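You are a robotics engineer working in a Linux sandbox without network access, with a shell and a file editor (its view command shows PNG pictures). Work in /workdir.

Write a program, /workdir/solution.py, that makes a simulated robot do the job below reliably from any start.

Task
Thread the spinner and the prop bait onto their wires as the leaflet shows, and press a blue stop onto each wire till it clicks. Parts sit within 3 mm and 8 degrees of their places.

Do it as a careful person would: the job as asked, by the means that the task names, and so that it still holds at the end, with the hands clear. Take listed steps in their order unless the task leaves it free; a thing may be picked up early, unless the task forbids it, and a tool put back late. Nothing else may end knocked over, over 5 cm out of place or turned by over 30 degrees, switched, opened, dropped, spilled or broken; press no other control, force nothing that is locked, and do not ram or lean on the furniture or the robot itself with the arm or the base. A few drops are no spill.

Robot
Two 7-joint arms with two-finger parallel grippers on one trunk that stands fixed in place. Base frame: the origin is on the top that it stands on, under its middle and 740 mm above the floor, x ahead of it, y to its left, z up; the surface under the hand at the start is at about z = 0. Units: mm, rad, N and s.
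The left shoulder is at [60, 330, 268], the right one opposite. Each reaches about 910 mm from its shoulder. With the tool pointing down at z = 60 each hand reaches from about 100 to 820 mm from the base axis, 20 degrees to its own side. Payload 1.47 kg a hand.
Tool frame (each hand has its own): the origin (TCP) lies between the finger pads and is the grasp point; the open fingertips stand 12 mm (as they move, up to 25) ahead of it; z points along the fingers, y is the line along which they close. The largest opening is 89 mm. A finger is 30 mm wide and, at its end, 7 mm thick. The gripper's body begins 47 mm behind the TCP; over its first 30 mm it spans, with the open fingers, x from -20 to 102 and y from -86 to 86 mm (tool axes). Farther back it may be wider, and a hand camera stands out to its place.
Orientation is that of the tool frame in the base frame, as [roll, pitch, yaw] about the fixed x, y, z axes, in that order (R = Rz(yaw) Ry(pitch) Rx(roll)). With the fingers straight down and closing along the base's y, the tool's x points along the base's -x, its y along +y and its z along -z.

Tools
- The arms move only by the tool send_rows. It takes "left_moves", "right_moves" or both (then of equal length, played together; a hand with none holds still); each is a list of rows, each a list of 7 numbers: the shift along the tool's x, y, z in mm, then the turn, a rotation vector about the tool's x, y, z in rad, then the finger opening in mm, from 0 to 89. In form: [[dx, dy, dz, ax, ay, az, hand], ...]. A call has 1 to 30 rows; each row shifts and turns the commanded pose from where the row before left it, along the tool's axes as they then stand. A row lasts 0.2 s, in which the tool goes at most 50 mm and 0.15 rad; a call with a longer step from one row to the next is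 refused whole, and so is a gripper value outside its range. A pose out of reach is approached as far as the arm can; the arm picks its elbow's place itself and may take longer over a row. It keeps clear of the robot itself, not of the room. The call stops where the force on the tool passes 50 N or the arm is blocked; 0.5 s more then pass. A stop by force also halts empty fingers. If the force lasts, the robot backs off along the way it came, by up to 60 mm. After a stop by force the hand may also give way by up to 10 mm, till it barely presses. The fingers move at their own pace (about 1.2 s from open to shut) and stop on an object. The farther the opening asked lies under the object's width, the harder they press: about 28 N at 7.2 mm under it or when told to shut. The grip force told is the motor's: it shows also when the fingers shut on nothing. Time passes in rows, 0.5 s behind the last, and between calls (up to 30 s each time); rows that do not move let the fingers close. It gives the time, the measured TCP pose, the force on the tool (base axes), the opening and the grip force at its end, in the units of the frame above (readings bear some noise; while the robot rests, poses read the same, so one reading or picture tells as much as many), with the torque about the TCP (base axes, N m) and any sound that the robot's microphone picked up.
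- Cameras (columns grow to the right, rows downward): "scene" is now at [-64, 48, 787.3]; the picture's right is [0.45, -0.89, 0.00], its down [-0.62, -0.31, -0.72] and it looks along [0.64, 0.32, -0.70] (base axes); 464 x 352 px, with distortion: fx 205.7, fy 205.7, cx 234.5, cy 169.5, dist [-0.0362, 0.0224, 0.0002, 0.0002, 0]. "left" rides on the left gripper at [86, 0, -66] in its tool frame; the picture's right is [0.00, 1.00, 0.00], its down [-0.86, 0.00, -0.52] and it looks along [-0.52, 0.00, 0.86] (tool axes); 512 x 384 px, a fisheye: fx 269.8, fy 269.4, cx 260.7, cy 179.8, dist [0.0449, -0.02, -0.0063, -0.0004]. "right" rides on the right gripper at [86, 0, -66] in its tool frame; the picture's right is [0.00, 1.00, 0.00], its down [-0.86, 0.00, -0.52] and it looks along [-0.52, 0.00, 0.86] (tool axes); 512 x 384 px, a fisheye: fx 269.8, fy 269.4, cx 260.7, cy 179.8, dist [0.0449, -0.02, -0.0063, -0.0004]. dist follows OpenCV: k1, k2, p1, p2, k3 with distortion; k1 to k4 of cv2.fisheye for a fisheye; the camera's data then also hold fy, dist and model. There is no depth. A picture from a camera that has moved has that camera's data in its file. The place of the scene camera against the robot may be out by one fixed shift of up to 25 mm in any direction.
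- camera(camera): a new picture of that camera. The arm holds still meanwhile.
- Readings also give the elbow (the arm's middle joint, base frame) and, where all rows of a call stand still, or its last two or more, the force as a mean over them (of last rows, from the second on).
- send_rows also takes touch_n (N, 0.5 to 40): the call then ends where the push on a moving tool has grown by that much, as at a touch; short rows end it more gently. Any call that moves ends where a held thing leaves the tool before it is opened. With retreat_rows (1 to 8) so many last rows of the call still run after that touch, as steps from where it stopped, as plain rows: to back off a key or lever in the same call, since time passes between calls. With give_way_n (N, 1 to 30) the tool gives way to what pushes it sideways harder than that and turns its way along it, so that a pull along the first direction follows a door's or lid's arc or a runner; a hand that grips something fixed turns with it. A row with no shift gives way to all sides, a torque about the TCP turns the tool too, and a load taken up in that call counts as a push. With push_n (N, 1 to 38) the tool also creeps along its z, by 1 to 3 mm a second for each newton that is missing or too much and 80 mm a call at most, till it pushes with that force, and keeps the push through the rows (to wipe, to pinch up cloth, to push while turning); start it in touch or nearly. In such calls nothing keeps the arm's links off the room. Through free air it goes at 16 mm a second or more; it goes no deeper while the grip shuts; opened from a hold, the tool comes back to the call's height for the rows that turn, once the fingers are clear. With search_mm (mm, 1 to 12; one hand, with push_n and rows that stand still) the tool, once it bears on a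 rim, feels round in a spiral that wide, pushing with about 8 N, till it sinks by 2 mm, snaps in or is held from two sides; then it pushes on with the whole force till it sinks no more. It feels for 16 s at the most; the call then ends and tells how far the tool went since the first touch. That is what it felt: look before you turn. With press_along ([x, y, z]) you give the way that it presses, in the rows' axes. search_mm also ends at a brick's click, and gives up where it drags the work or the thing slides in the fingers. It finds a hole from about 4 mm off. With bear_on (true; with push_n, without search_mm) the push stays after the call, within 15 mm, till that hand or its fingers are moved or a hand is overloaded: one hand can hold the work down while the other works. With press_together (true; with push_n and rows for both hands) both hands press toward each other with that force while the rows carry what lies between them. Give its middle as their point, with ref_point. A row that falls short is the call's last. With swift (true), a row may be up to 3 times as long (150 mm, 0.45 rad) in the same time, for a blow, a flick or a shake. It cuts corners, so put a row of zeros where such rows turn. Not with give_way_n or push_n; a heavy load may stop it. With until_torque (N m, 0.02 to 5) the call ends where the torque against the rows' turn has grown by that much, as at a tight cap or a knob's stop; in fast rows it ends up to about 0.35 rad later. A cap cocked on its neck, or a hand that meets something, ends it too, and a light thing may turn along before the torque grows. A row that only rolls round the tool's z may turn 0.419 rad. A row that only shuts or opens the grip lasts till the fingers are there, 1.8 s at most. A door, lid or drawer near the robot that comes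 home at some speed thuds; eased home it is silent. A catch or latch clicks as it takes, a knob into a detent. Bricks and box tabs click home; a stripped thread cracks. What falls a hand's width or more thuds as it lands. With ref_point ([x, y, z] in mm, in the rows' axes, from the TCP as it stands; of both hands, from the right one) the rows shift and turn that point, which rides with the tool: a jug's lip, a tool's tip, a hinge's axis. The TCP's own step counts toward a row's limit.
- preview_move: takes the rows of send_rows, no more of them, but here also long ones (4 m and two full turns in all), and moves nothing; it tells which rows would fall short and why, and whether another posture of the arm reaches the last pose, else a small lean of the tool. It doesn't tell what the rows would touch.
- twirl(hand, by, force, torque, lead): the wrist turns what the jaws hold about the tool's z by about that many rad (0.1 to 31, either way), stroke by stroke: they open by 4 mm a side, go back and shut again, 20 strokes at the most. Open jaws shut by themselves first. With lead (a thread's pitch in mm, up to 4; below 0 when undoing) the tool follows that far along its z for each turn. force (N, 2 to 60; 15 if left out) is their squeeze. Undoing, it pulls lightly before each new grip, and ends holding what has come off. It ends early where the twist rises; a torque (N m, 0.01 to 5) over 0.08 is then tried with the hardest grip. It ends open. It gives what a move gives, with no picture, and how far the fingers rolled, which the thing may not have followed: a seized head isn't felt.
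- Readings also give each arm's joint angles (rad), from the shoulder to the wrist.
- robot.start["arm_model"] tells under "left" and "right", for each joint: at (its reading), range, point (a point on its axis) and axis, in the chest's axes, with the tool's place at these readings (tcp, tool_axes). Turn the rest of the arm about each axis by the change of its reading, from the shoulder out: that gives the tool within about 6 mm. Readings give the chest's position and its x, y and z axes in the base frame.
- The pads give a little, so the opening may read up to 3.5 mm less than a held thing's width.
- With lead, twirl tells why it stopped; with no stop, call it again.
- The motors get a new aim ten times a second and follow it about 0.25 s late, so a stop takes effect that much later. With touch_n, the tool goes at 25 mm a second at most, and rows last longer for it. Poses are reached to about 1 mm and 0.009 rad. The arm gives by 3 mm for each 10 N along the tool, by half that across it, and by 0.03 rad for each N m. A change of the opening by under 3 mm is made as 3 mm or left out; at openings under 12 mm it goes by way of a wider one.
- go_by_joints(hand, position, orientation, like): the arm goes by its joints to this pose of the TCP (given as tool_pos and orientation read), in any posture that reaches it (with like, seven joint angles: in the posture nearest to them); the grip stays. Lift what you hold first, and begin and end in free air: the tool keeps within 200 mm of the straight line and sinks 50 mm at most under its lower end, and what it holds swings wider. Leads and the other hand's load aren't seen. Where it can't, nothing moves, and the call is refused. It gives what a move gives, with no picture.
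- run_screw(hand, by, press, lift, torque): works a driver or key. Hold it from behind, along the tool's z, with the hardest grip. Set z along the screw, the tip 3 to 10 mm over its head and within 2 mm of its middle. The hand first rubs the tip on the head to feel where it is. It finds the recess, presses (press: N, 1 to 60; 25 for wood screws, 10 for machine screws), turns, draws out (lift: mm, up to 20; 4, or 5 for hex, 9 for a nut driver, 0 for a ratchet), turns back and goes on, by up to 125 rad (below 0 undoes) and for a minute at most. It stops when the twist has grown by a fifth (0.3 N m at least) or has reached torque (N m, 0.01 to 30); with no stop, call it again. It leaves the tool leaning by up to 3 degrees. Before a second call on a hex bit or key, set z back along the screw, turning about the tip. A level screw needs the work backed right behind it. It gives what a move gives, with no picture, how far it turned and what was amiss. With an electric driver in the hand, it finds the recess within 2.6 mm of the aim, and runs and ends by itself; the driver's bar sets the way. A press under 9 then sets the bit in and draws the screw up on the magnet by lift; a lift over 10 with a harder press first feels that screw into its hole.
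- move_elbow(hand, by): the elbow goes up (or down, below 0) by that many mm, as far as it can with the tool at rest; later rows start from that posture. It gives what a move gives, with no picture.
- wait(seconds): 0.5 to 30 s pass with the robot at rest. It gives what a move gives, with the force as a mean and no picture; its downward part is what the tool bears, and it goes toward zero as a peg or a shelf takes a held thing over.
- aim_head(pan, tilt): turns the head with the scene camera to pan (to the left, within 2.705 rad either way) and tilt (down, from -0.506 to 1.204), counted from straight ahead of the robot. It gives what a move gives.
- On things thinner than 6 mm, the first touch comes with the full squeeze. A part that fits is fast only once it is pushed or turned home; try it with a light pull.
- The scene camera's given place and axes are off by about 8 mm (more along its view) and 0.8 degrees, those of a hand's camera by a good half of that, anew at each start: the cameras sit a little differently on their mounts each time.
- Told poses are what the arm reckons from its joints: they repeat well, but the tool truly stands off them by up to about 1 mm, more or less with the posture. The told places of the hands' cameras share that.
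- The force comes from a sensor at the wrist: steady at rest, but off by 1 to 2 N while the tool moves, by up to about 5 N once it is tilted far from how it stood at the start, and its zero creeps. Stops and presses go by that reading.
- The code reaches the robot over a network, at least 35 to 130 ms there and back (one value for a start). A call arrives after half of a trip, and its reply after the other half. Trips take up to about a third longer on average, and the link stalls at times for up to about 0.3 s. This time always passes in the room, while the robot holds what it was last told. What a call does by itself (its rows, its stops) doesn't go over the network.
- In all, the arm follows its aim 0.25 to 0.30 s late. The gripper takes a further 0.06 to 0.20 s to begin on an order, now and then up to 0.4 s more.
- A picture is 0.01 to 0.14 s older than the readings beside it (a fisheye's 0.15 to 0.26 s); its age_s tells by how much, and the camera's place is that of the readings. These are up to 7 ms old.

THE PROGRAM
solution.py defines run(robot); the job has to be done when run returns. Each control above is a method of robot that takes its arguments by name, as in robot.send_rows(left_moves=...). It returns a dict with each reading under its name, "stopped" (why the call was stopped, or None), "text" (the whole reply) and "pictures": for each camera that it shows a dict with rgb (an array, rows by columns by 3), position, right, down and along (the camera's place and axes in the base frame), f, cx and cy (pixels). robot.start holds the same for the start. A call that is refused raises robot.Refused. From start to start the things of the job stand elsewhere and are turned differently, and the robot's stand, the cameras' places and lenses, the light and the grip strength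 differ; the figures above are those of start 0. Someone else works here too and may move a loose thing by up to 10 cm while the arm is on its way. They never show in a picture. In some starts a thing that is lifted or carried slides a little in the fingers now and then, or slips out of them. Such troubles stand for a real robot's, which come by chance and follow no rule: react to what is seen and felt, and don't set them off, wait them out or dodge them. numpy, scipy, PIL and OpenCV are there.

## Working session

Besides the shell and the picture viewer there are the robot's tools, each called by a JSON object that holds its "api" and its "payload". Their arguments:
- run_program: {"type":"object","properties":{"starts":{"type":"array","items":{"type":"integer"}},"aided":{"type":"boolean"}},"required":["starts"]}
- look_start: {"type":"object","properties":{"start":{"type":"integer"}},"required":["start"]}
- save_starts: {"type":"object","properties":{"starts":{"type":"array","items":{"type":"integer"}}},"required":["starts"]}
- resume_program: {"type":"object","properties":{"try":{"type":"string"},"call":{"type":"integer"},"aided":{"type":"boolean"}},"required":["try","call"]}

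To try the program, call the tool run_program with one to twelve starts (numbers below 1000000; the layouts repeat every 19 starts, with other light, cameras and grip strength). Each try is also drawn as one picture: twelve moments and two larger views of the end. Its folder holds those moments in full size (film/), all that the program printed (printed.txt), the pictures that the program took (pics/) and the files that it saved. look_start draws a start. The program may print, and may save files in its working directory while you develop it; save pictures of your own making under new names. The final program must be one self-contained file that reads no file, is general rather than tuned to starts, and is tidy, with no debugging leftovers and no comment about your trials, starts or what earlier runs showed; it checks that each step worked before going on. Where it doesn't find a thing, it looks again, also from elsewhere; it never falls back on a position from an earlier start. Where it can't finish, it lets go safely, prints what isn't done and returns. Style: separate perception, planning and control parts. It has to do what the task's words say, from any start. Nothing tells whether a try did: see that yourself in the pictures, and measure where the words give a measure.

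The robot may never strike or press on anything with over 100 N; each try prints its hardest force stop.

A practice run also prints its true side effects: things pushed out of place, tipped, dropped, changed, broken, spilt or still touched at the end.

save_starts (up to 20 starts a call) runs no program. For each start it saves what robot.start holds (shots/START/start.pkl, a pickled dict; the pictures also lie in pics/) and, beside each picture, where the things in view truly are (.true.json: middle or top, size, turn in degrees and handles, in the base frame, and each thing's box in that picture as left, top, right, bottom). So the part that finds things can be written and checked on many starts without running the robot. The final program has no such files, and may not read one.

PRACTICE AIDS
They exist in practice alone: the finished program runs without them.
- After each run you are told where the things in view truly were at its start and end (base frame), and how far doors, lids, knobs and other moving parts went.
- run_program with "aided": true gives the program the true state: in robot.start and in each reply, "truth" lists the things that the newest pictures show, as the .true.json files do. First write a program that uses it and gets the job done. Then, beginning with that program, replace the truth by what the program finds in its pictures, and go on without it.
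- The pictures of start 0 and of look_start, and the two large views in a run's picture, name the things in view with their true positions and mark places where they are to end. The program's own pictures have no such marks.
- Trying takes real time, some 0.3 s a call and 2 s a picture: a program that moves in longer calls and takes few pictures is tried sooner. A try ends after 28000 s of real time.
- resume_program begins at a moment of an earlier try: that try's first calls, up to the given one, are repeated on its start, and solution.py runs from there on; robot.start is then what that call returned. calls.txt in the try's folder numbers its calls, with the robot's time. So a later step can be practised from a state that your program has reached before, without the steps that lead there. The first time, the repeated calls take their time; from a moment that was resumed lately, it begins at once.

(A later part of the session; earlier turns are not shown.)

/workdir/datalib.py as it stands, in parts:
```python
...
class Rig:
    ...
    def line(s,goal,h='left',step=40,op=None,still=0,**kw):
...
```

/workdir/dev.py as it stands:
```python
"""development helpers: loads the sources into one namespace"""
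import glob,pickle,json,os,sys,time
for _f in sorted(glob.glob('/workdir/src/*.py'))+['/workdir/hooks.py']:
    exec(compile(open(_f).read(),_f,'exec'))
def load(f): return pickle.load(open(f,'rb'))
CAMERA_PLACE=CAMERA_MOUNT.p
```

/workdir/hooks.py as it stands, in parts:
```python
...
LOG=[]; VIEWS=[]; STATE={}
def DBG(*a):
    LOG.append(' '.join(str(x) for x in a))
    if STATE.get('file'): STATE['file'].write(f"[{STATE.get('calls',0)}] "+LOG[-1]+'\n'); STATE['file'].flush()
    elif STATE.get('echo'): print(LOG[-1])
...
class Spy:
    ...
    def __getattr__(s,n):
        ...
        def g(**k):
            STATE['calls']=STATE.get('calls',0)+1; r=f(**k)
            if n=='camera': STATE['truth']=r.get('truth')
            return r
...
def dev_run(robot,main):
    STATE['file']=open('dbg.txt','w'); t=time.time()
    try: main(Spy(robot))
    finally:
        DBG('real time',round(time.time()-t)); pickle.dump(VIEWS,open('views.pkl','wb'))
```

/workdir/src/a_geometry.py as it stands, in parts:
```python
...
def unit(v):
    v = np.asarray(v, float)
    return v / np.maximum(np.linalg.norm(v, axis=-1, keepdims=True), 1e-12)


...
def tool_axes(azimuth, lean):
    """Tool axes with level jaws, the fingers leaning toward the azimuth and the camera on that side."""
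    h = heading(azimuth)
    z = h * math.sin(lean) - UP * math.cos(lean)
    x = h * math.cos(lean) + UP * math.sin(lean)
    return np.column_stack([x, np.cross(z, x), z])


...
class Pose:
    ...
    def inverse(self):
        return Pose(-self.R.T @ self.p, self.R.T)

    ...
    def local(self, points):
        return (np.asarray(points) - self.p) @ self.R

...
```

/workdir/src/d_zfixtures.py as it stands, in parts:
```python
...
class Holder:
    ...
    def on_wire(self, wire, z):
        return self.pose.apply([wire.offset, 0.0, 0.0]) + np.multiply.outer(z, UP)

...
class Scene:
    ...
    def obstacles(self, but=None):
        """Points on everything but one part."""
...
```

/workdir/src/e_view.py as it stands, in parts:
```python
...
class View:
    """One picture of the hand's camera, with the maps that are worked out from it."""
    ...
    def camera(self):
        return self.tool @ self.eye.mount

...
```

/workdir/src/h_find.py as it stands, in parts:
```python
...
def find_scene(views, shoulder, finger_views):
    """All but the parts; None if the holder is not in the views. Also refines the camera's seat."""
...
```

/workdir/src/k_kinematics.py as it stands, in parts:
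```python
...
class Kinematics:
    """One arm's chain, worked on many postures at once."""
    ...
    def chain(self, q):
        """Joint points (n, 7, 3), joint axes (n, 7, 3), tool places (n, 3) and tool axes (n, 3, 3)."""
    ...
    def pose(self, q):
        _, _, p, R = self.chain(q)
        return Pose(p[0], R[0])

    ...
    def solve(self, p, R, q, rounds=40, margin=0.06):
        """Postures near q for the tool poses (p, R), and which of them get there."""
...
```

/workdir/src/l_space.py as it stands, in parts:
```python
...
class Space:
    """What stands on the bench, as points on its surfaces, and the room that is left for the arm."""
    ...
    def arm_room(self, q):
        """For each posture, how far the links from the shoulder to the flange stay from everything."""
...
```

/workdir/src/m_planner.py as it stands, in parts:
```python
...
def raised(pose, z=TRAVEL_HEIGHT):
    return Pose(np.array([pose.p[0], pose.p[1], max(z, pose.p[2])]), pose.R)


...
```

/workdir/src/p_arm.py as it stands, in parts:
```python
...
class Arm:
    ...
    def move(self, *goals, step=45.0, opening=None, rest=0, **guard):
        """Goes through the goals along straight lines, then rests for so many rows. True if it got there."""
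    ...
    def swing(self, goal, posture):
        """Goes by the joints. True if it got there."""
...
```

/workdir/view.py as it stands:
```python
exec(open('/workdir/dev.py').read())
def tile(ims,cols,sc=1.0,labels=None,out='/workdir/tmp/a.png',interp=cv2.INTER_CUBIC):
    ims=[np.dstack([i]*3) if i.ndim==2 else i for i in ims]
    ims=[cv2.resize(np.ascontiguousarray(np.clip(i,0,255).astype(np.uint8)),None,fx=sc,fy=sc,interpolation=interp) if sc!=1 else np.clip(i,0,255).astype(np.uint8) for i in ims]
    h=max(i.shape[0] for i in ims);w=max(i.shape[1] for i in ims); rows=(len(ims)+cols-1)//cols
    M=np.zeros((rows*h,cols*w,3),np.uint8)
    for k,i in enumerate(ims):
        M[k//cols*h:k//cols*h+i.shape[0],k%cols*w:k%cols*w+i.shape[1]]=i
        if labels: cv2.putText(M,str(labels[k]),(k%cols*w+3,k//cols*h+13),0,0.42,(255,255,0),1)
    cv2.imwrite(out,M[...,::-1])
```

View /workdir/runs/018_start3/film.png

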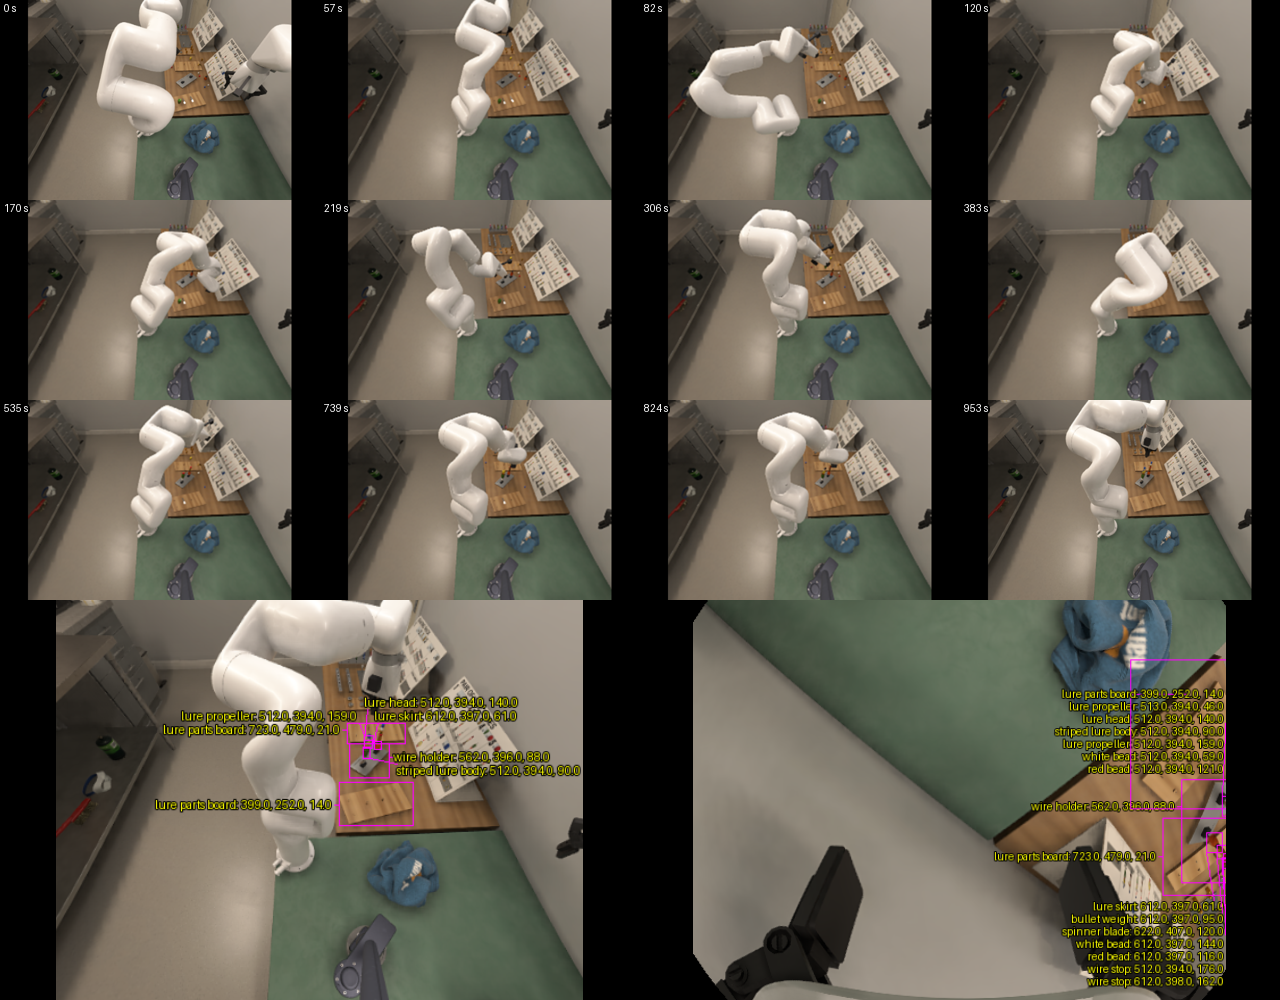

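```bash
cd /workdir && cut -c1-160 runs/018_start3/dbg.txt | grep -v "view\|settled\|in hand\|support" | head -260
```

```text
[28] mount [-0.5  0.8 -1.3] [-7.3 -2.7  3.4] holder [567.8 380.    0. ] 171.4 boards 2 True True
[28] [('skirt', [693.0, 271.0, 25.0], 1.0), ('striped body', [337.0, 285.0, 36.0], 1.0), ('head', [837.0, 521.0, 13.0], 1.0), ('red bead', [688.0, 325.0, 7.0], 
[28] ===== propeller prop bait 32.5
[28] grasp [424.6 236.3  26. ] az 58 lean 46 Lt 46 pad [-11.3  -0.   21.1] op 24.5 [ 0.5 -0.4  0.2  2.4 -0.7  1.3  1.9]
[29] travel by rows
[36] again propeller [424.  235.1  26.7] [0. 0. 1.] 0.98 [0.86] 2
[40] closed 10.4 [0.2 0.4 0.3]
[42] thread plan -8 -180 63.67567567567568 [ 0.4 -1.  -0.8  2.7 -0.6  0.5 -0.1]
[48] holder [ 0.2 -0.2  0. ] 0.0
[51] enter True [  0.    0.3 -13.5] [-0.1 -0.1  0. ]
[54]   feel 2.3
[55] seated 27.1 [-1.1 -0.3  0.1]
[57] ===== skirt spinner 104.3
[57] grasp [693.1 271.   25.4] az -5 lean 46 Lt 46 pad [-8.  -0.  17.9] op 28.4 [ 0.2  0.1 -0.1  2.1  0.   0.1 -0. ]
[63] again skirt [693.5 270.7  23.3] [-0. -0.  1.] 1.09 [0.66] 2
[68] closed 14.8 [-0.2  0.6  0.8]
[70] thread plan 31 -135 86.58823529411765 [-0.  -0.4  0.   2.5 -0.9  0.5  1.2]
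[76] holder [-0.8  0.2  0. ] -0.5
[81] enter True [ -0.1  -0.  -13.8] [ 0.   0.2 -0.1]
[84]   feel 3.2
[85] seated 50.0 [0.1 0.2 0. ]
[87] ===== white bead prop bait 152.6
[87] grasp [647.  215.5   7. ] az 19 lean 46 Lt 46 pad [-11.3  -0.   21.2] op 28.2 [-0.1  0.   0.4  2.1 -0.9  0.5  1.3]
[93] again white bead [647.  214.5   7.4] [-0.  0.  1.] 1.03 [0.9] 2
[98] closed 14.3 [ 0.1 -0.2 -0.5]
[100] thread plan -20 150 63.823529411764696 [-0.6 -0.1 -0.2  2.1 -2.3 -0.9  1.5]
[102] refused [462.9 461.5 300. ] [-0.6 -0.1 -0.2  2.1 -2.3 -0.9  1.5] [-0.   0.   0.3  2.1 -0.9  0.6  1.3]
[102] travel by rows
[105] refused [462.9 461.5 370. ] [-0.6 -0.1 -0.2  2.1 -2.3 -0.9  1.5] [ 0.5 -0.9 -0.8  2.4 -0.2  0.7 -0.6]
[110] holder [ 0.6 -0.4  0. ] 0.4
[113]   stopped at 165.5 [0.1 0.4 0.3]
[114]   stopped at 165.3 [0.1 0.2 0.2]
[114] enter False [ -0.2   0.1 -10.7] [0.1 0.2 0.2]
[118]   feel 3.1
[119]   stopped at 164.7 [ 0.   0.5 -0.2]
[123] seated 15.6 [ 0.3 -0.1  0.5]
[125] ===== bullet weight spinner 224.7
[125] grasp [891.5 425.6  13.5] az -8 lean 46 Lt 46 pad [-8.  -0.  17.9] op 28 [-0.5  1.   0.7  0.9 -0.5  0.6 -0.1]
[126] short 3.9 0.01 None
[131] again bullet weight [892.3 425.2  11.3] [ 0. -0.  1.] 1.0 [0.83] 2
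[134] closed 13.5 [ 0.7 -0.1 -0.1]
[136] thread plan 28 -135 125.04347826086956 [-0.7 -0.5  0.6  2.6 -0.1  0.3  0.6]
[142] holder [-0.6  0.8  0. ] -0.2
[145] enter True [  0.2   0.2 -14.7] [-0.4  0.4 -0.4]
[148]   feel 2.3
[149] seated 46.6 [-0.3  0.3 -0.4]
[151] ===== striped body prop bait 266.5
[151] grasp [337.  285.1  36. ] az -54 lean 46 Lt 46 pad [-8.   0.  17.9] op 38.2 [-0.7 -0.4  0.   2.5 -2.3 -1.2  1.1]
[157] again striped body [338.3 285.2  37.8] [-0.  0.  1.] 1.09 [0.95] 2
[160] closed 23.9 [-0.1 -0.6 -0.4]
[162] thread plan -18 -135 66.0 [-0.5 -0.1 -0.2  2.1 -2.3 -0.9  1.5]
[168] holder [ 0.8 -0.2  0. ] 0.3
[173]   stopped at 175.8 [0.1 0.1 1.4]
[174]   stopped at 175.8 [-0.3  0.3  1.6]
[174] enter False [-1.5  0.4 -0.2] [-0.3  0.3  1.6]
[176] thread plan -18 -135 66.0 [-0.6 -0.1 -0.2  2.1 -2.3 -0.9  1.6]
[180] holder [-0.2 -0.1  0. ] 0.0
[185]   stopped at 175.6 [-0.1  0.1  1.4]
[186]   stopped at 175.7 [-0.3  0.2  1.6]
[186] enter False [-1.   0.2 -0.3] [-0.3  0.2  1.6]
[193] enter True [  2.2  -1.3 -13.8] [-0.2  0.   0. ]
[196]   feel 2.6
[198] seated 0.1 [-0.1  0.6  0.7]
[200] ===== red bead spinner 346.0
[200] grasp [609.4 579.4   7. ] az 24 lean 46 Lt 46 pad [-11.3  -0.   21.2] op 28.2 [-0.4 -0.  -0.   2.2  0.   0.1 -0. ]
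[206] again red bead [609.6 580.    6.9] [ 0. -0.  1.] 1.05 [0.9] 2
[211] closed 14.3 [ 0.  -0.2  0.3]
[213] thread plan 31 -165 120.8125 [-0.7 -0.6  0.7  2.6 -0.2  0.3  0.7]
[219] holder [-0.6  0.2  0. ] -0.0
[222] enter True [  0.4  -0.3 -13. ] [ 0.1  0.1 -0.4]
[225]   feel 2.7
[226] seated 15.6 [2.3 0.9 0.4]
[228] ===== red bead prop bait 391.0
[228] grasp [687.9 325.5   7. ] az 60 lean 46 Lt 46 pad [-11.3  -0.   21.2] op 28.2 [ 0.   0.3  0.3  1.6 -1.   1.2  1.7]
[234] again red bead [688.  325.    6.8] [-0.  0.  1.] 1.04 [0.89] 2
[239] closed 14.3 [ 0.5 -0.   0.5]
[241] thread plan 36 165 114.0 [ 0.5 -0.9 -0.3  2.7 -1.1  0.9  1.4]
[247] holder [ 0.1 -0.7  0. ] -0.1
[250] enter True [  0.6  -0.  -14.3] [ 0.   0.2 -0.2]
[253]   feel 4.6
[255] seated -0.3 [-0.3  0.6  0.1]
[257] ===== spinner blade spinner 439.0
[257] grasp [806.8 400.9  21.4] az -24 lean 59 Lt 46 pad [-8.  -0.  17.8] op 24.5 [ 0.1  0.4 -0.3  1.7  1.5  0.5 -1.9]
[263] again spinner blade [807.  401.1  16.3] [-0.3 -0.1  0.9] 0.98 [0.87] 2
[265] touched [ 6.9  2.8 16.3] [-0.3  0.4  0. ]
[266] short 17.9 0.02 None
[266] grasp [807.  401.1  21.2] az -24 lean 60 Lt 46 pad [-8.7  0.  18.5] op 24.5 [-0.   0.4 -0.2  1.7  1.5  0.5 -1.9]
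[272] again spinner blade [806.4 401.1  16.8] [-0.3 -0.1  0.9] 0.98 [0.87] 2
[276] touched [4.  2.2 9.8] [-0.3  0.2 -0.1]
[277] short 10.6 0.01 None
[277] grasp [806.4 401.1  21.6] az -25 lean 58 Lt 46 pad [-8.4 -0.  18.2] op 24.5 [-0.   0.4 -0.2  1.7  1.5  0.5 -1.9]
[283] again spinner blade [807.2 400.9  15.7] [-0.3 -0.1  0.9] 0.97 [0.87] 2
[287] touched [4.2 1.1 7.5] [ 0.   0.2 -0.2]
[288] short 9.3 0.0 None
[288] grasp [807.2 400.9  21.6] az -25 lean 58 Lt 46 pad [-8.5  0.  18.3] op 24.5 [-0.   0.4 -0.2  1.7  1.5  0.5 -1.9]
[294] again spinner blade [806.4 401.2  18. ] [-0.3 -0.1  1. ] 0.98 [0.87] 2
[298] touched [2.2 1.4 3.6] [ 0.   0.1 -0.1]
[299] short 5.4 0.0 None
[299] grasp [806.4 401.2  21.9] az -25 lean 58 Lt 46 pad [-8.  -0.  17.8] op 24.5 [ 0.   0.4 -0.2  1.7  1.5  0.5 -1.9]
[305] again spinner blade [806.7 401.2  16.6] [-0.3 -0.1  1. ] 0.98 [0.88] 2
[308] touched [3.5 1.1 6.9] [-0.1  0.2 -0.4]
[309] short 7.9 0.01 None
[309] grasp [806.7 401.2  21.7] az -25 lean 58 Lt 46 pad [-8.2  0.  18. ] op 24.5 [ 0.   0.4 -0.2  1.7  1.5  0.5 -1.9]
[315] again spinner blade [807.  401.2  16.4] [-0.3 -0.1  0.9] 0.97 [0.87] 2
[319] touched [3.6 1.9 7.7] [ 0.   0.1 -0.1]
[320] short 9.5 0.0 None
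[320] grasp [807.  401.2  21.6] az -24 lean 58 Lt 46 pad [-8.4 -0.  18.2] op 24.5 [ 0.   0.4 -0.2  1.7  1.5  0.5 -1.9]
[326] again spinner blade [806.7 401.   17. ] [-0.3 -0.1  0.9] 0.98 [0.87] 2
[330] touched [3.1 1.3 8.3] [-0.2  0.2 -0.2]
[331] short 9.9 0.0 None
[331] grasp [806.7 401.   21.6] az -24 lean 58 Lt 46 pad [-8.3 -0.  18.2] op 24.5 [ 0.   0.4 -0.2  1.7  1.5  0.5 -1.9]
[337] again spinner blade [807.2 401.1  16.1] [-0.3 -0.1  0.9] 0.97 [0.86] 2
[341] touched [2.5 0.7 6.6] [-0.1  0.2 -0.5]
[342] short 8.0 0.01 None
[342] grasp [807.2 401.1  21.7] az -25 lean 58 Lt 46 pad [-8.5 -0.  18.3] op 24.5 [ 0.   0.4 -0.2  1.7  1.5  0.5 -1.9]
[348] again spinner blade [806.8 401.2  16.5] [-0.3 -0.1  0.9] 0.98 [0.88] 2
[352] touched [3.6 1.5 4.7] [-0.2  0.  -0.2]
[353] short 7.4 0.01 None
[353] grasp [806.8 401.2  21.7] az -25 lean 58 Lt 46 pad [-8.4 -0.  18.3] op 24.5 [ 0.   0.4 -0.2  1.7  1.5  0.5 -1.9]
[359] again spinner blade [806.4 401.1  17.9] [-0.3 -0.1  0.9] 0.99 [0.88] 2
[361] touched [ 1.8 -0.4  2.7] [-0.2  0.2 -0.2]
[363] closed 10.4 [ 1.5 -1.   3.2]
[364] short 3.1 0.0 None
[365] thread plan 36 -135 123.0 [-0.3  0.   0.6  2.   2.2 -0.8 -1.6]
[367] refused [527.8 369.  300. ] [-0.3  0.   0.6  2.   2.2 -0.8 -1.6] [ 0.   0.4 -0.2  1.7  1.5  0.5 -1.9]
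[367] travel by rows
[370] refused [527.8 369.  370. ] [-0.3  0.   0.6  2.   2.2 -0.8 -1.6] [ 1.8  1.1 -2.1  2.3  0.8  0.8  0. ]
[375] holder [-6. 16.  0.] 11.1
[375] thread plan 48 -135 123.0 [ 2.2  0.6 -2.2  2.5 -0.2  0.5  1. ]
[381] holder [-0.  -0.3  0. ] -0.4
[384] enter True [  0.2   0.1 -13.9] [-0.1  0.4 -0.3]
[387]   feel 2.5
[388]   stopped at 129.4 [-0.2  0.5  0.5]
[389]   stopped at 129.3 [-0.2  0.4  0.6]
[390] seated 6.3 [-0.1  0.6  0.3]
[392] ===== head prop bait 658.6
[392] grasp [836.6 521.   12.5] az 14 lean 46 Lt 46 pad [-9.1 -0.  19. ] op 39.2 [-0.5  0.7  0.4  1.3 -0.4  0.4  0.3]
[393] travel by rows
[401] again head [837.7 521.3  11.4] [-0. -0.  1.] 1.09 [0.93] 2
[404] closed 25.2 [ 0.  -0.3 -0.2]
[406] thread plan 45 0 128.0 [ 0.2 -0.8 -0.   2.7 -0.9  0.9  1.4]
[412] holder [0.1 0.4 0. ] 0.3
[415] enter True [  0.3   0.3 -13.5] [-0.1  0.1 -0.2]
[418]   feel 4.2
[420] seated -0.7 [-0.1  0.2  0.4]
[422] ===== white bead spinner 707.1
[422] grasp [714.6 353.9   7. ] az 32 lean 46 Lt 46 pad [-11.3  -0.   21.2] op 28.2 [-0.1  0.2  0.2  1.9 -0.9  0.6  1.3]
[428] again white bead [715.1 353.1   7.7] [-0.  0.  1.] 1.02 [0.9] 2
[431] closed 14.3 [-0.3 -0.2 -0.1]
[433] thread plan 34 -180 135.0 [ 0.  -0.4 -0.1  2.5 -0.9  0.5  1.2]
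[439] holder [ 0.1 -0.4  0. ] -0.3
[442] enter True [  0.1   0.2 -14.4] [-0.1  0.4 -0.2]
[445]   feel 3.3
[447] seated 1.5 [0.  0.8 0.2]
[449] ===== propeller prop bait 747.4
[449] grasp [370.3 266.9  17.5] az 58 lean 34 Lt 34 pad [-11.2  -0.   21. ] op 24.5 [ 0.5 -0.6  0.1  2.5 -0.5  1.3  1.7]
[455] again propeller [370.6 268.8  26.2] [0. 0. 1.] 0.98 [0.88] 2
[460] closed 10.4 [-0.6 -0.5  0. ]
[462] thread plan 2 -180 153.0 [ 0.4 -0.9 -0.6  2.6 -0.6  0.7  0.1]
[468] holder [0.  0.4 0. ] 0.2
[471] enter True [ -0.3  -0.2 -15.4] [ 0.3  0.3 -0.5]
[474]   feel 2.7
[476] seated -0.4 [0.2 0.2 0.4]
[478] ===== stop spinner 791.3
[478] grasp [611.1 227.4   7. ] az -11 lean 46 Lt 46 pad [-11.3   0.   21.1] op 26.1 [ 0.4 -0.2 -0.3  2.4 -0.2  0.1  0.2]
[484] again stop [611.1 227.1   8. ] [-0.  0.  1.] 1.07 [0.92] 2
[487] closed 11.7 [0.  0.3 0.2]
[489] thread plan 37 -135 155.0 [-0.1 -0.4  0.1  2.5 -0.9  0.5  1.2]
[495] holder [-0.3 -0.2  0. ] 0.1
[500]   stopped at 155.4 [0.2 0.1 0.9]
[501] enter True [ 0.8 -0.5 -6.7] [-1.   0.2  4.9]
[504]   feel 3.7
[504] seated 0.3 [-2.1  0.3  5.2]
[512] holder [0.6 0.2 0. ] -0.3
[515] press touch [ 0.9 -0.1  1.2] [0.  0.2 0.8]
[516] press [ 0.9 -0.3  1.1] [-0.7  0.4  3.4]
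[517] press [ 0.9 -0.3  1.1] [-1.1  0.2  4.8]
[518] short 4.3 0.01 None
[518] press [ 0.6 -0.3  1. ] [0.6 0.1 5.5]
[519] press [ 0.8 -0.3  0.9] [-0.5  0.   8.2]
[520] press [ 0.9 -0.3  0.9] [-1.2 -0.1  9.7]
[521] short 4.2 0.01 None
[521] press [ 1.  -0.2  0.7] [-2.3 -0.2 12.6]
[522] heard snap
[522] press [ 1.2 -0.1 -0.3] [-3.4 -0.2 13.4]
[523] short 8.6 0.0 None
[523] ===== stop prop bait 854.2
[523] grasp [619.6 660.6   7. ] az 31 lean 46 Lt 46 pad [-11.3  -0.   21.1] op 26.1 [-0.6  0.1  0.1  2.1 -0.   0.1  0. ]
[530] again stop [619.8 660.9   7.9] [-0. -0.  1.] 1.07 [0.92] 2
[533] closed 11.7 [-0.  -0.6  0. ]
[535] thread plan -12 135 169.0 [-0.8 -0.7  0.2  2.6  1.1  0.8 -1.4]
[541] holder [-0.1  0.8  0. ] 0.2
[546]   stopped at 173.6 [-0.1 -0.4  0.5]
[547]   stopped at 173.5 [ 0.3 -0.2  0.4]
[547] enter False [ 0.  -0.1 -2.5] [ 0.3 -0.2  0.4]
[549] thread plan -12 135 169.0 [-1.  -0.7  0.4  2.6  1.2  0.9 -1.5]
[553] holder [-0.2  0.1  0. ] 0.0
[556]   stopped at 173.5 [ 0.3 -0.2  0.5]
[557]   stopped at 173.3 [ 0.  -0.6  0.3]
[557] enter False [-0.  -0.5 -2.7] [ 0.  -0.6  0.3]
[564]   stopped at 175.1 [ 0.2 -0.1  0.5]
[565]   stopped at 175.0 [0.4 0.  0.6]
[565] enter False [ 2.6 -0.7 -1. ] [0.4 0.  0.6]
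[572]   stopped at 174.1 [1.3 0.1 0.3]
[573]   stopped at 173.1 [1.3 0.  0.1]
[574] enter True [ 0.2 -0.5 -6.9] [ 0.  -0.1  3.9]
[577]   feel 3.1
[577] seated 0.2 [ 0.5 -0.3  3.6]
[585] holder [-0.6 -0.9  0. ] -0.2
[588] press touch [1.2 0.1 1.1] [0.2 0.1 0.8]
[589] press [1.3 0.1 1. ] [-1.1 -0.1  4.3]
[590] press [1.3 0.1 0.9] [-2.1 -0.2  6.1]
[591] short 4.3 0.0 None
[591] press [1.4 0.1 0.9] [-3.1 -0.4  8. ]
[592] press [1.6 0.1 0.8] [-4.6 -0.7 11.5]
[593] press [1.4 0.1 0.6] [-2.8 -0.8 12.4]
[594] heard snap
[594] short 3.4 0.0 None
[594] press [ 1.1 -0.1 -0.2] [-3.8 -0.7 14.3]
[595] short 7.6 0.0 None
[596] real time 1115
```

```bash
cd /workdir && cut -c1-160 runs/018_start4/dbg.txt | grep -v "settled" | sed -n '/===== white bead/,/===== bullet/p'; cut -c1-160 runs/018_start4/dbg.txt | grep -v "view\|settled\|in hand\|support" | tail -32
```

```text
[85] ===== white bead prop bait 149.0
[85] grasp [732.6 325.5   7. ] az 45 lean 34 Lt 34 pad [-11.2  -0.   21.1] op 28.2 [ 0.1  0.4  0.1  1.5 -0.6  1.   1.2]
[89] view 21
[91] view 22
[91] again white bead [732.2 324.8   8.7] [-0.  0.  1.] 1.08 [0.95] 2
[94] closed 14.4 [ 0.7 -0.1 -0.1]
[96] view 23
[96] in hand [-0.1  0.3 -0.1] [-0.  0. -0.] 0.9
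[96] thread plan 26 105 52.0 [ 0.  -0.4  0.1  2.4 -0.5  0.6  0.9]
[100] view 24
[102] view 25
[102] in hand [-3.1 -0.  -3.8] [ 0. -0.  0.] 0.86
[102] in hand [-0.  -0.3 -0.1] [-0. -0.  0.] 0.83
[102] support 264
[102] holder [-0.2  0.1  0. ] -0.0
[103] heard thud
[103] short 15.9 0.0 stopped in row 3 (left hand): the held thing left the tool; the commanded pose is now the measured one
[107]   stopped at 165.7 [0.9 1.  1.7]
[108] enter True [  4.1   2.1 -12.3] [3.2 1.8 2.8]
[111]   feel 1.6
[112]   stopped at 163.1 [2.4 1.2 1. ]
[113] seated 110.0 [1.4 1.  0.6]
[115] ===== bullet weight spinner 193.2
[206]   feel 3.6
[208] seated 0.8 [-0.4  0.1  1. ]
[210] ===== red bead prop bait 347.7
[210] grasp [333.3 295.8   7. ] az -52 lean 58 Lt 58 pad [-11.2  -0.   21.1] op 28.2 [-0.8 -0.3 -0.   2.7 -2.1 -1.3  0.8]
[216] again red bead [332.8 296.2   8.8] [-0.  0.  1.] 1.03 [0.92] 2
[220] closed 14.4 [-0.4  0.  -0.4]
[222] thread plan -26 150 114.0 [-0.2  0.1 -0.5  2.1 -1.8 -0.9  1.1]
[228] holder [ 0.2 -0.   0. ] -0.1
[231] enter True [  0.3   0.1 -14. ] [-0.5  0.3  0.4]
[234]   feel 2.5
[236] seated -2.3 [-0.3  0.3  0.4]
[238] ===== spinner blade spinner 395.7
[238] grasp [577.4 519.4   5.6] az 115 lean 10 Lt 34 pad [-10.2   0.   20. ] op 24.5 [-0.2  0.2 -0.2  1.6 -0.1  1.3  1.7]
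[244] again spinner blade [578.  518.1   5.7] [-0.1  0.4  0.9] 0.96 [0.76] 2
[249] closed 10.5 [ 0.1  0.1 -0.2]
[251] thread plan 56 0 126.76923076923077 [ 0.1 -0.1 -0.1  2.1 -0.7  0.9  1.4]
[257] holder [-0.2 -0.2  0. ] 0.3
[262] enter True [  0.3   0.5 -13.6] [ 0.  -0.4  0.3]
[265]   feel 3.5
[266] seated 5.8 [ 0.4 -0.3  0. ]
[268] ===== head prop bait 440.1
[268] no grasp [901.7 505.6  12.5] [-0. -0.  1.]
[268] no grasp [901.7 505.6  12.5] [-0. -0.  1.]
[268] no grasp [901.7 505.6  12.5] [-0. -0.  1.]
[268] no grasp [901.7 505.6  12.5] [-0. -0.  1.]
[268] no grasp [901.7 505.6  12.5] [-0. -0.  1.]
[268] no grasp [901.7 505.6  12.5] [-0. -0.  1.]
[268] no grasp [901.7 505.6  12.5] [-0. -0.  1.]
[268] no grasp [901.7 505.6  12.5] [-0. -0.  1.]
[268] no grasp [901.7 505.6  12.5] [-0. -0.  1.]
[268] no grasp [901.7 505.6  12.5] [-0. -0.  1.]
[269] real time 532
```

```bash
cd /workdir && ls runs/018_start3 runs/018_start3/film; sed -n '262,268p;364,376p' runs/018_start3/calls.txt | cut -c1-400
```

```text
runs/018_start3:
calls.txt
dbg.txt
film
film.png
pics
printed.txt
solution.py
views.pkl

runs/018_start3/film:
00_0s.png
01_57s.png
02_82s.png
03_120s.png
04_170s.png
05_219s.png
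06_306s.png
07_383s.png
08_535s.png
09_739s.png
10_824s.png
11_953s.png
262 453.4 s send_rows
263 455.4 s send_rows
264 456.8 s send_rows
265 460.5 s send_rows
266 461.4 s send_rows
267 463.4 s send_rows
268 463.4 s camera
364 624.4 s send_rows
365 627.9 s send_rows
366 628.9 s send_rows
367 630.2 s send_rows
368 631.6 s send_rows
369 631.7 s camera
370 633.3 s send_rows
371 633.4 s camera
372 635.1 s send_rows
373 637.0 s go_by_joints
374 638.4 s send_rows
375 638.5 s camera
376 640.1 s send_rows
```

```bash
cd /workdir && cat > rl.py <<'EOF'
"""replays: views of a run"""
exec(open('/workdir/view.py').read())
np.set_printoptions(precision=2,suppress=True,linewidth=200)
def rviews(run):
    L=load(f'/workdir/runs/{run}/views.pkl'); e=L[-1]; eye=Eye(Pose(*e['mount']),e['gains']); V=[]
    for e in L:
        v=View(e['pic'],Pose(*e['tool']),e['opening'],eye); v.truth=e['truth']; v.call=e['call']; V.append(v)
    return V
def kin(s):
    d=load(f'/workdir/shots/{s%19}/start.pkl'); return Kinematics(d['arm_model']['left'],Pose(np.array(d['chest position']),np.array(d['chest axes']).T))
def crop(im,c,r):
    return cv2.getRectSubPix(im.astype(np.float32),(2*r,2*r),(float(c[0]),float(c[1])))
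EOF
cat > tmp/t1.py <<'EOF'
exec(open('/workdir/rl.py').read())
V=rviews('018_start3'); K=kin(3)
for i,v in enumerate(V):
    for t in v.truth or []:
        if t['name']=='wire holder' and 240<v.call<400: print(i,v.call,t['centre'],t['yaw'],t['tilt'])
sc=find_scene(V[:8],None,V[8:11])
q0=np.array([0.,0.4,-0.2,1.7,1.5,0.5,-1.9])
R=tool_axes(math.radians(-24.5),math.radians(58)); hub=np.array([794,407,21.]); p=hub-R@[-8,0,17.8]
q,ok=K.solve(p,R,q0); print(q,ok); P,A,pp,RR=K.chain(q); print(P[0],A[0],pp)
print([sc.holder.on_wire(w,w.tip) for w in WIRES]); print(Space(K,sc.obstacles()).arm_room(q))
q=np.array([[1.8,1.1,-2.1,2.3,0.8,0.8,0.]]); P,A,pp,RR=K.chain(q); print(P[0],pp,Space(K,sc.obstacles()).arm_room(q))
EOF
python tmp/t1.py
```

```text
45 241 [568.0, 380.0, 88.0] 171.0 0
46 245 [568.0, 380.0, 88.0] 171.0 0
47 247 [568.0, 380.0, 88.0] 171.0 0
48 261 [568.0, 380.0, 88.0] 171.0 0
49 263 [568.0, 380.0, 88.0] 171.0 0
50 270 [566.0, 388.0, 88.0] 177.0 0
51 272 [566.0, 388.0, 88.0] 177.0 0
52 281 [564.0, 393.0, 88.0] -180.0 0
53 283 [564.0, 393.0, 88.0] -180.0 0
54 292 [564.0, 393.0, 88.0] -180.0 0
55 294 [564.0, 393.0, 88.0] -180.0 0
56 303 [564.0, 393.0, 88.0] -180.0 0
57 305 [564.0, 393.0, 88.0] -180.0 0
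58 313 [564.0, 393.0, 88.0] -180.0 0
59 315 [564.0, 393.0, 88.0] -180.0 0
60 324 [563.0, 393.0, 88.0] -179.0 0
61 326 [563.0, 393.0, 88.0] -179.0 0
62 335 [563.0, 395.0, 88.0] -178.0 0
63 337 [563.0, 395.0, 88.0] -178.0 0
64 346 [563.0, 395.0, 88.0] -178.0 0
65 348 [563.0, 395.0, 88.0] -178.0 0
66 357 [562.0, 396.0, 88.0] -178.0 0
67 359 [562.0, 396.0, 88.0] -178.0 0
68 365 [562.0, 396.0, 88.0] -178.0 0
69 373 [562.0, 396.0, 88.0] -178.0 0
70 375 [562.0, 396.0, 88.0] -178.0 0
71 379 [562.0, 396.0, 88.0] -178.0 0
72 381 [562.0, 396.0, 88.0] -178.0 0
73 399 [562.0, 396.0, 88.0] -178.0 0
[[-0.12  0.88 -0.1   1.54  1.92  0.6  -2.28]] [ True]
[[ 59.97 329.99 268.  ]
 [ 59.97 329.99 268.  ]
 [284.09 357.35 454.79]
 [316.45 366.53 414.58]
 [593.38 434.76 209.79]
 [593.38 434.76 209.79]
 [668.49 464.2  116.55]] [[ 0.    0.   -1.  ]
 [-0.12  0.99  0.  ]
 [-0.76 -0.09 -0.64]
 [-0.18  0.98  0.08]
 [-0.64 -0.18  0.75]
 [-0.64 -0.42 -0.65]
 [-0.77  0.35  0.53]] [[784.12 411.5   37.22]]
[array([617.27, 372.48, 162.  ]), array([518.4 , 387.46, 176.  ])]
[22.09]
[[ 59.97 329.99 268.  ]
 [ 59.97 329.99 268.  ]
 [  0.56  75.64 400.85]
 [ 47.39  77.03 424.37]
 [355.96 233.09 485.29]
 [355.96 233.09 485.29]
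 [453.45 307.55 472.84]] [[534.88 378.87 369.29]] [40.]
```

```bash
cd /workdir && cat > tmp/t2.py <<'EOF'
exec(open('/workdir/rl.py').read())
def links_of(K,q):
    points, axes, p, R = K.chain(q)
    shoulder, elbow, wrist = points[:, 1], points[:, 3], points[:, 5]
    forearm = wrist + axes[:, 4] * 260
    head, flange = p - 255 * R[:, :, 2], p - 195 * R[:, :, 2]
    across = 28 * axes[:, 5]
    return [(shoulder, elbow, 75), (elbow, forearm, 62), (forearm, wrist + axes[:, 4] * 90, 56),
                 (forearm, wrist, 46), (wrist - across, wrist + across, 47),
                 (wrist, head, 46), (wrist, flange, 43), (head, flange, 42)],points[0],axes[0]
ims=[]
for s in (0,3,7,11):
    d=load(f'shots/{s}/start.pkl'); pic=d['pictures']['scene']; im=cv2.resize(pic['rgb'],None,fx=3,fy=3,interpolation=cv2.INTER_CUBIC)
    C=Pose(np.array(pic['position']),np.column_stack([pic['right'],pic['down'],pic['along']]))
    def pr(x):
        l=C.local(x); return (l[:2]/l[2]*pic['f']+[pic['cx'],pic['cy']])*3+1, 3*pic['f']/l[2]
    for hand in ('left','right'):
        K=Kinematics(d['arm_model'][hand],Pose(np.array(d['chest position']),np.array(d['chest axes']).T))
        L,P,A=links_of(K,np.array(d[hand+'_joint angles']))
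        for a,b,r in L[1:]:
            for t in (0,1):
                c,sc=pr(a[0]+(b[0]-a[0])*t); cv2.circle(im,tuple(int(x) for x in c),int(abs(r*sc)),(255,0,0),1)
        cv2.line(im,tuple(int(x) for x in pr(P[5])[0]),tuple(int(x) for x in pr(P[5]+100*A[5])[0]),(0,0,255),2)
    ims.append(im[:700,300:1392])
tile(ims,2,0.7)
EOF
python tmp/t2.py
```

```text
(no output)
```

View /workdir/tmp/a.png

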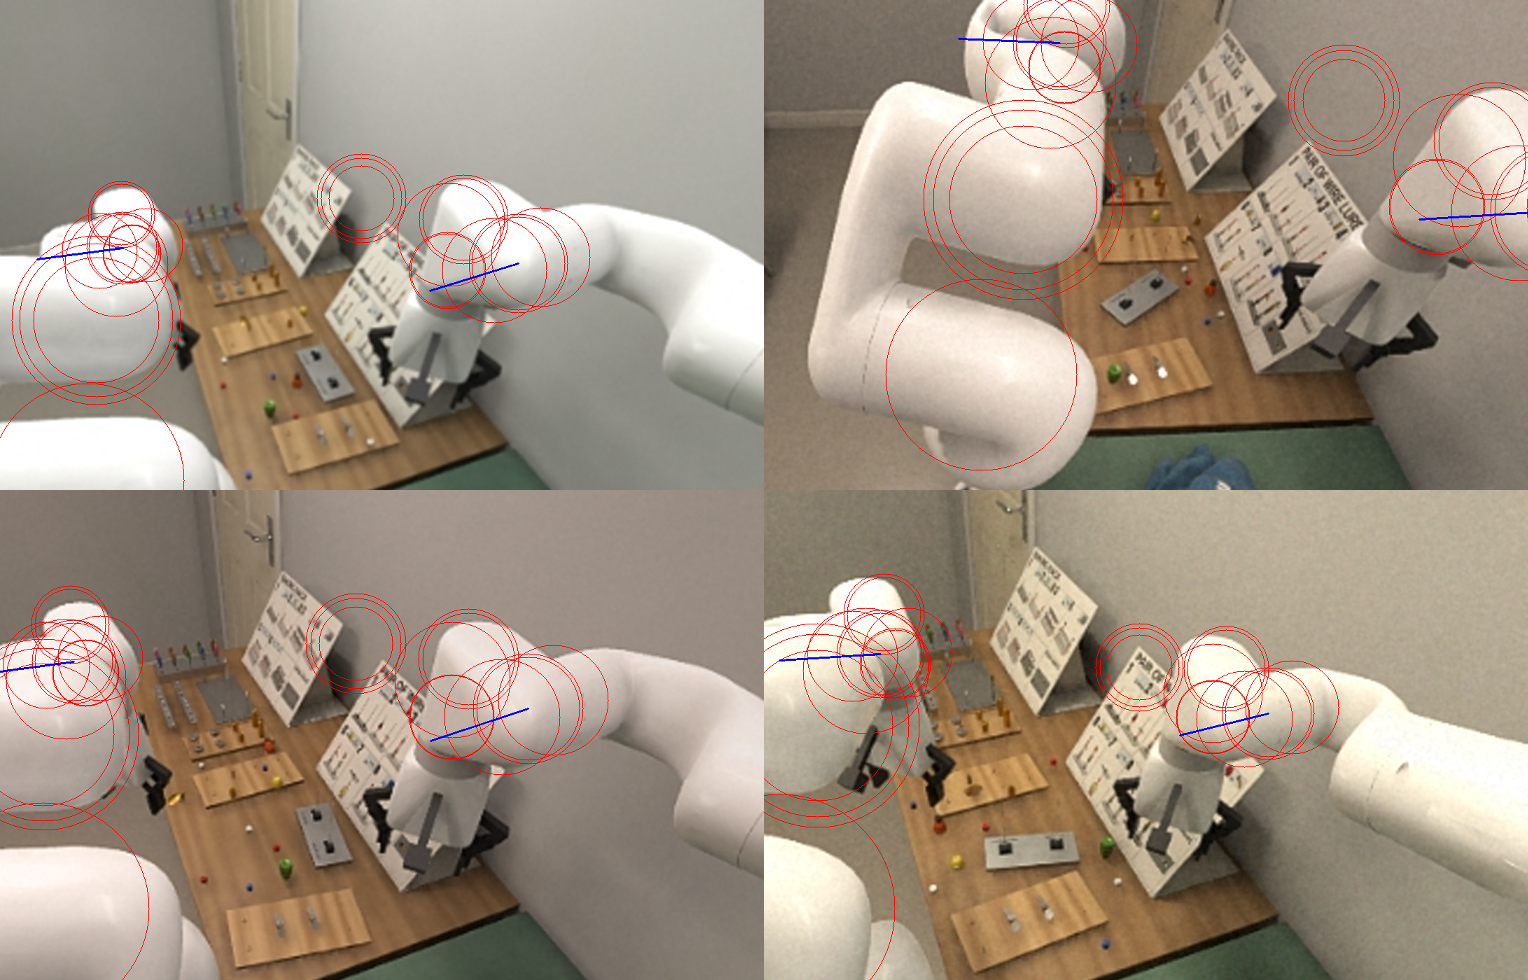

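```bash
cd /workdir && cp solution.py tmp/solution_main.py && python - <<'EOF'
s=open('hooks.py').read()
s=s.replace("""            STATE['calls']=STATE.get('calls',0)+1; r=f(**k)
""","""            try: r=f(**k)
            except s.Refused as e: DBG('REFUSED',n,e); raise
            STATE['calls']=STATE.get('calls',0)+1
            CALLS.append((n,k,{a:b for a,b in r.items() if a not in('pictures','truth','arm_model')}))
""").replace("LOG=[];","CALLS=[]; LOG=[];").replace("pickle.dump(VIEWS,open('views.pkl','wb'))","pickle.dump(VIEWS,open('views.pkl','wb')); pickle.dump(CALLS,open('calls.pkl','wb'))")
open('hooks.py','w').write(s)
EOF
cat > solution.py <<'EOF'
exec(open('/workdir/dev.py').read())
def exp(robot):
    L=Arm(robot,'left'); Rr=Arm(robot,'right'); K=L.kinematics; out=[]
    Rr.move(raised(Rr.pose,400)); 
    R=tool_axes(math.radians(20),CAMERA_PITCH)
    Rr.move(Pose(np.array([330,-330,420.]),Rr.aim.R))
    L.move(raised(L.pose,330))
    base=np.array([0.55,0.1,0.0,1.55,0,0.9,0])
    def hop(q):
        n=int(np.abs(q-L.joints).max()/0.8)+1
        for qq in np.linspace(L.joints,q,n+1)[1:]:
            ok=L.swing(K.pose(qq),qq); DBG('hop',ok,np.round(qq,2).tolist(),np.round(L.joints,2).tolist())
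    base=np.array([0.6,-0.2,0.0,1.6,0,0.6,0])
    DBG(K.chain(base)[0][0],K.pose(base).p)
    hop(base)
    wrist=K.chain(base)[0][0,5]; fore=wrist+K.chain(base)[1][0,4]*60
    # camera to the right of the forearm
    a4=K.chain(base)[1][0,4]; side=unit(np.cross(a4,UP)); side*=-np.sign(side[1])
    cam=fore+side*380+UP*60; z=unit(fore-cam); x=unit(np.cross(z,UP)); C=Pose(cam,np.column_stack([x,np.cross(z,x),z]))
    T=C@CAMERA_MOUNT.inverse(); DBG(T)
    try:
        r=robot.go_by_joints(hand='right',position=T.p.tolist(),orientation=Rotation.from_matrix(T.R).as_euler('xyz').tolist()); DBG(r['text'][:200])
    except robot.Refused: pass
    for j5,j6 in ((0,0.6),(0.8,0.6),(1.57,0.6),(2.3,0.6),(3.0,0.6),(1.57,0),(0,0),(0,1.5),(-0.8,0.6),(-1.57,0.6),(-1.57,0),(-2.3,-0.5)):
        q=base.copy(); q[4]=j5; q[5]=j6; hop(q); L.move(rest=2)
        r=robot.camera(camera='right'); out.append((r['pictures']['right'],L.joints))
    pickle.dump((out,robot.start['arm_model'],robot.start['chest position'],robot.start['chest axes']),open('arm.pkl','wb'))
def run(robot): dev_run(robot,exp)
EOF
python - <<'EOF'
exec(open('/workdir/rl.py').read())
K=kin(3); base=np.array([0.6,-0.2,0.0,1.6,0,0.6,0]); print(K.chain(base)[0][0],K.pose(base).p,K.low,K.high)
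EOF
```

```text
[[ 59.97 329.99 268.  ]
 [ 59.97 329.99 268.  ]
 [ 11.98 362.81 555.21]
 [ 54.35 333.73 565.6 ]
 [321.99 150.61 700.19]
 [321.99 150.61 700.19]
 [420.92  82.89 728.99]] [533.34   5.94 666.7 ] [-3.05 -2.02 -3.05 -0.05 -3.05 -1.66 -3.05] [3.05 2.06 3.05 3.16 3.05 3.11 3.05]
```

```bash
cd /workdir && python - <<'EOF'
exec(open('/workdir/rl.py').read())
K=kin(3)
for base in ([0.55,0.2,0.0,1.75,0,0.6,0],[0.55,0.1,0.0,2.0,0,0.6,0],[0.3,0.2,0.0,1.75,0,0.6,0]):
    print(K.chain(np.array(base))[0][0,[3,5]],K.pose(np.array(base)).p, K.chain(np.array(base))[1][0,4])
EOF
```

```text
[[153.41 272.58 544.73]
 [449.07  91.28 489.97]] [620.27 -13.74 327.55] [-0.79  0.49  0.37]
[[129.39 287.31 554.3 ]
 [414.76 112.33 448.33]] [563.35  21.19 257.71] [-0.74  0.45  0.5 ]
[[164.71 297.48 544.73]
 [496.03 194.97 489.97]] [687.89 135.57 327.55] [-0.89  0.27  0.37]
```

```bash
cd /workdir && sed -i 's/base=np.array(\[0.6,-0.2,0.0,1.6,0,0.6,0\])/base=np.array([0.55,0.15,0.0,1.7,0,0.6,0])/' solution.py
```

```text
(no output)
```

{"api": "run_program", "payload": {"starts": [3], "aided": true}}

```text
start 3: the program ran to its end; ended at 49 s after 49 calls; force stops 0; side effects: none; picture: runs/019_start3/film.png
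truly, at the start (base frame, mm): wire holder middle [568.0, 380.0, 88.0], turned 171.0 degrees; lure skirt middle [694.0, 271.0, 21.0], turned -8.0 degrees; bullet weight middle [892.0, 425.0, 14.0], turned 169.0 degrees; red bead middle [689.0, 325.0, 7.0], turned 15.0 degrees; spinner blade middle [807.0, 401.0, 16.0], turned -27.0 degrees; white bead middle [648.0, 215.0, 7.0], turned 39.0 degrees; lure propeller middle [371.0, 269.0, 26.0], turned -122.0 degrees; white bead middle [716.0, 353.0, 7.0], turned 9.0 degrees; striped lure body middle [338.0, 286.0, 36.0], turned 142.0 degrees; red bead middle [610.0, 580.0, 7.0], turned 158.0 degrees; lure head middle [838.0, 521.0, 13.0], turned 152.0 degrees; lure propeller middle [425.0, 236.0, 26.0], turned -122.0 degrees; wire stop middle [620.0, 661.0, 7.0], turned -17.0 degrees; wire stop middle [612.0, 227.0, 7.0], turned 93.0 degrees; blue t-shirt middle [241.0, 24.0, 30.0], its own corners (two of the hem, then the upper outer ends) [[345.0, 79.0, 3.0], [204.0, 67.0, 2.0], [205.0, 47.0, 14.0], [321.0, -2.0, 1.0]], the middle of its top edge [176.0, -1.0, 5.0], 19% lying open; lure parts board middle [399.0, 252.0, 14.0], turned -122.0 degrees
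truly, at the end (base frame, mm): wire holder middle [568.0, 380.0, 88.0], turned 171.0 degrees; lure skirt middle [694.0, 271.0, 21.0], turned -8.0 degrees; bullet weight middle [892.0, 425.0, 14.0], turned 169.0 degrees; red bead middle [689.0, 325.0, 7.0], turned 15.0 degrees; spinner blade middle [807.0, 401.0, 16.0], turned -27.0 degrees; white bead middle [648.0, 215.0, 7.0], turned 39.0 degrees; lure propeller middle [371.0, 269.0, 26.0], turned -122.0 degrees; white bead middle [716.0, 353.0, 7.0], turned 9.0 degrees; striped lure body middle [338.0, 286.0, 36.0], turned 142.0 degrees; red bead middle [610.0, 580.0, 7.0], turned 158.0 degrees; lure head middle [838.0, 521.0, 13.0], turned 152.0 degrees; lure propeller middle [425.0, 236.0, 26.0], turned -122.0 degrees; wire stop middle [620.0, 661.0, 7.0], turned -17.0 degrees; wire stop middle [612.0, 227.0, 7.0], turned 93.0 degrees; blue t-shirt middle [241.0, 24.0, 30.0], its own corners (two of the hem, then the upper outer ends) [[345.0, 79.0, 3.0], [204.0, 67.0, 2.0], [205.0, 47.0, 14.0], [321.0, -2.0, 1.0]], the middle of its top edge [176.0, -1.0, 5.0], 19% lying open
```

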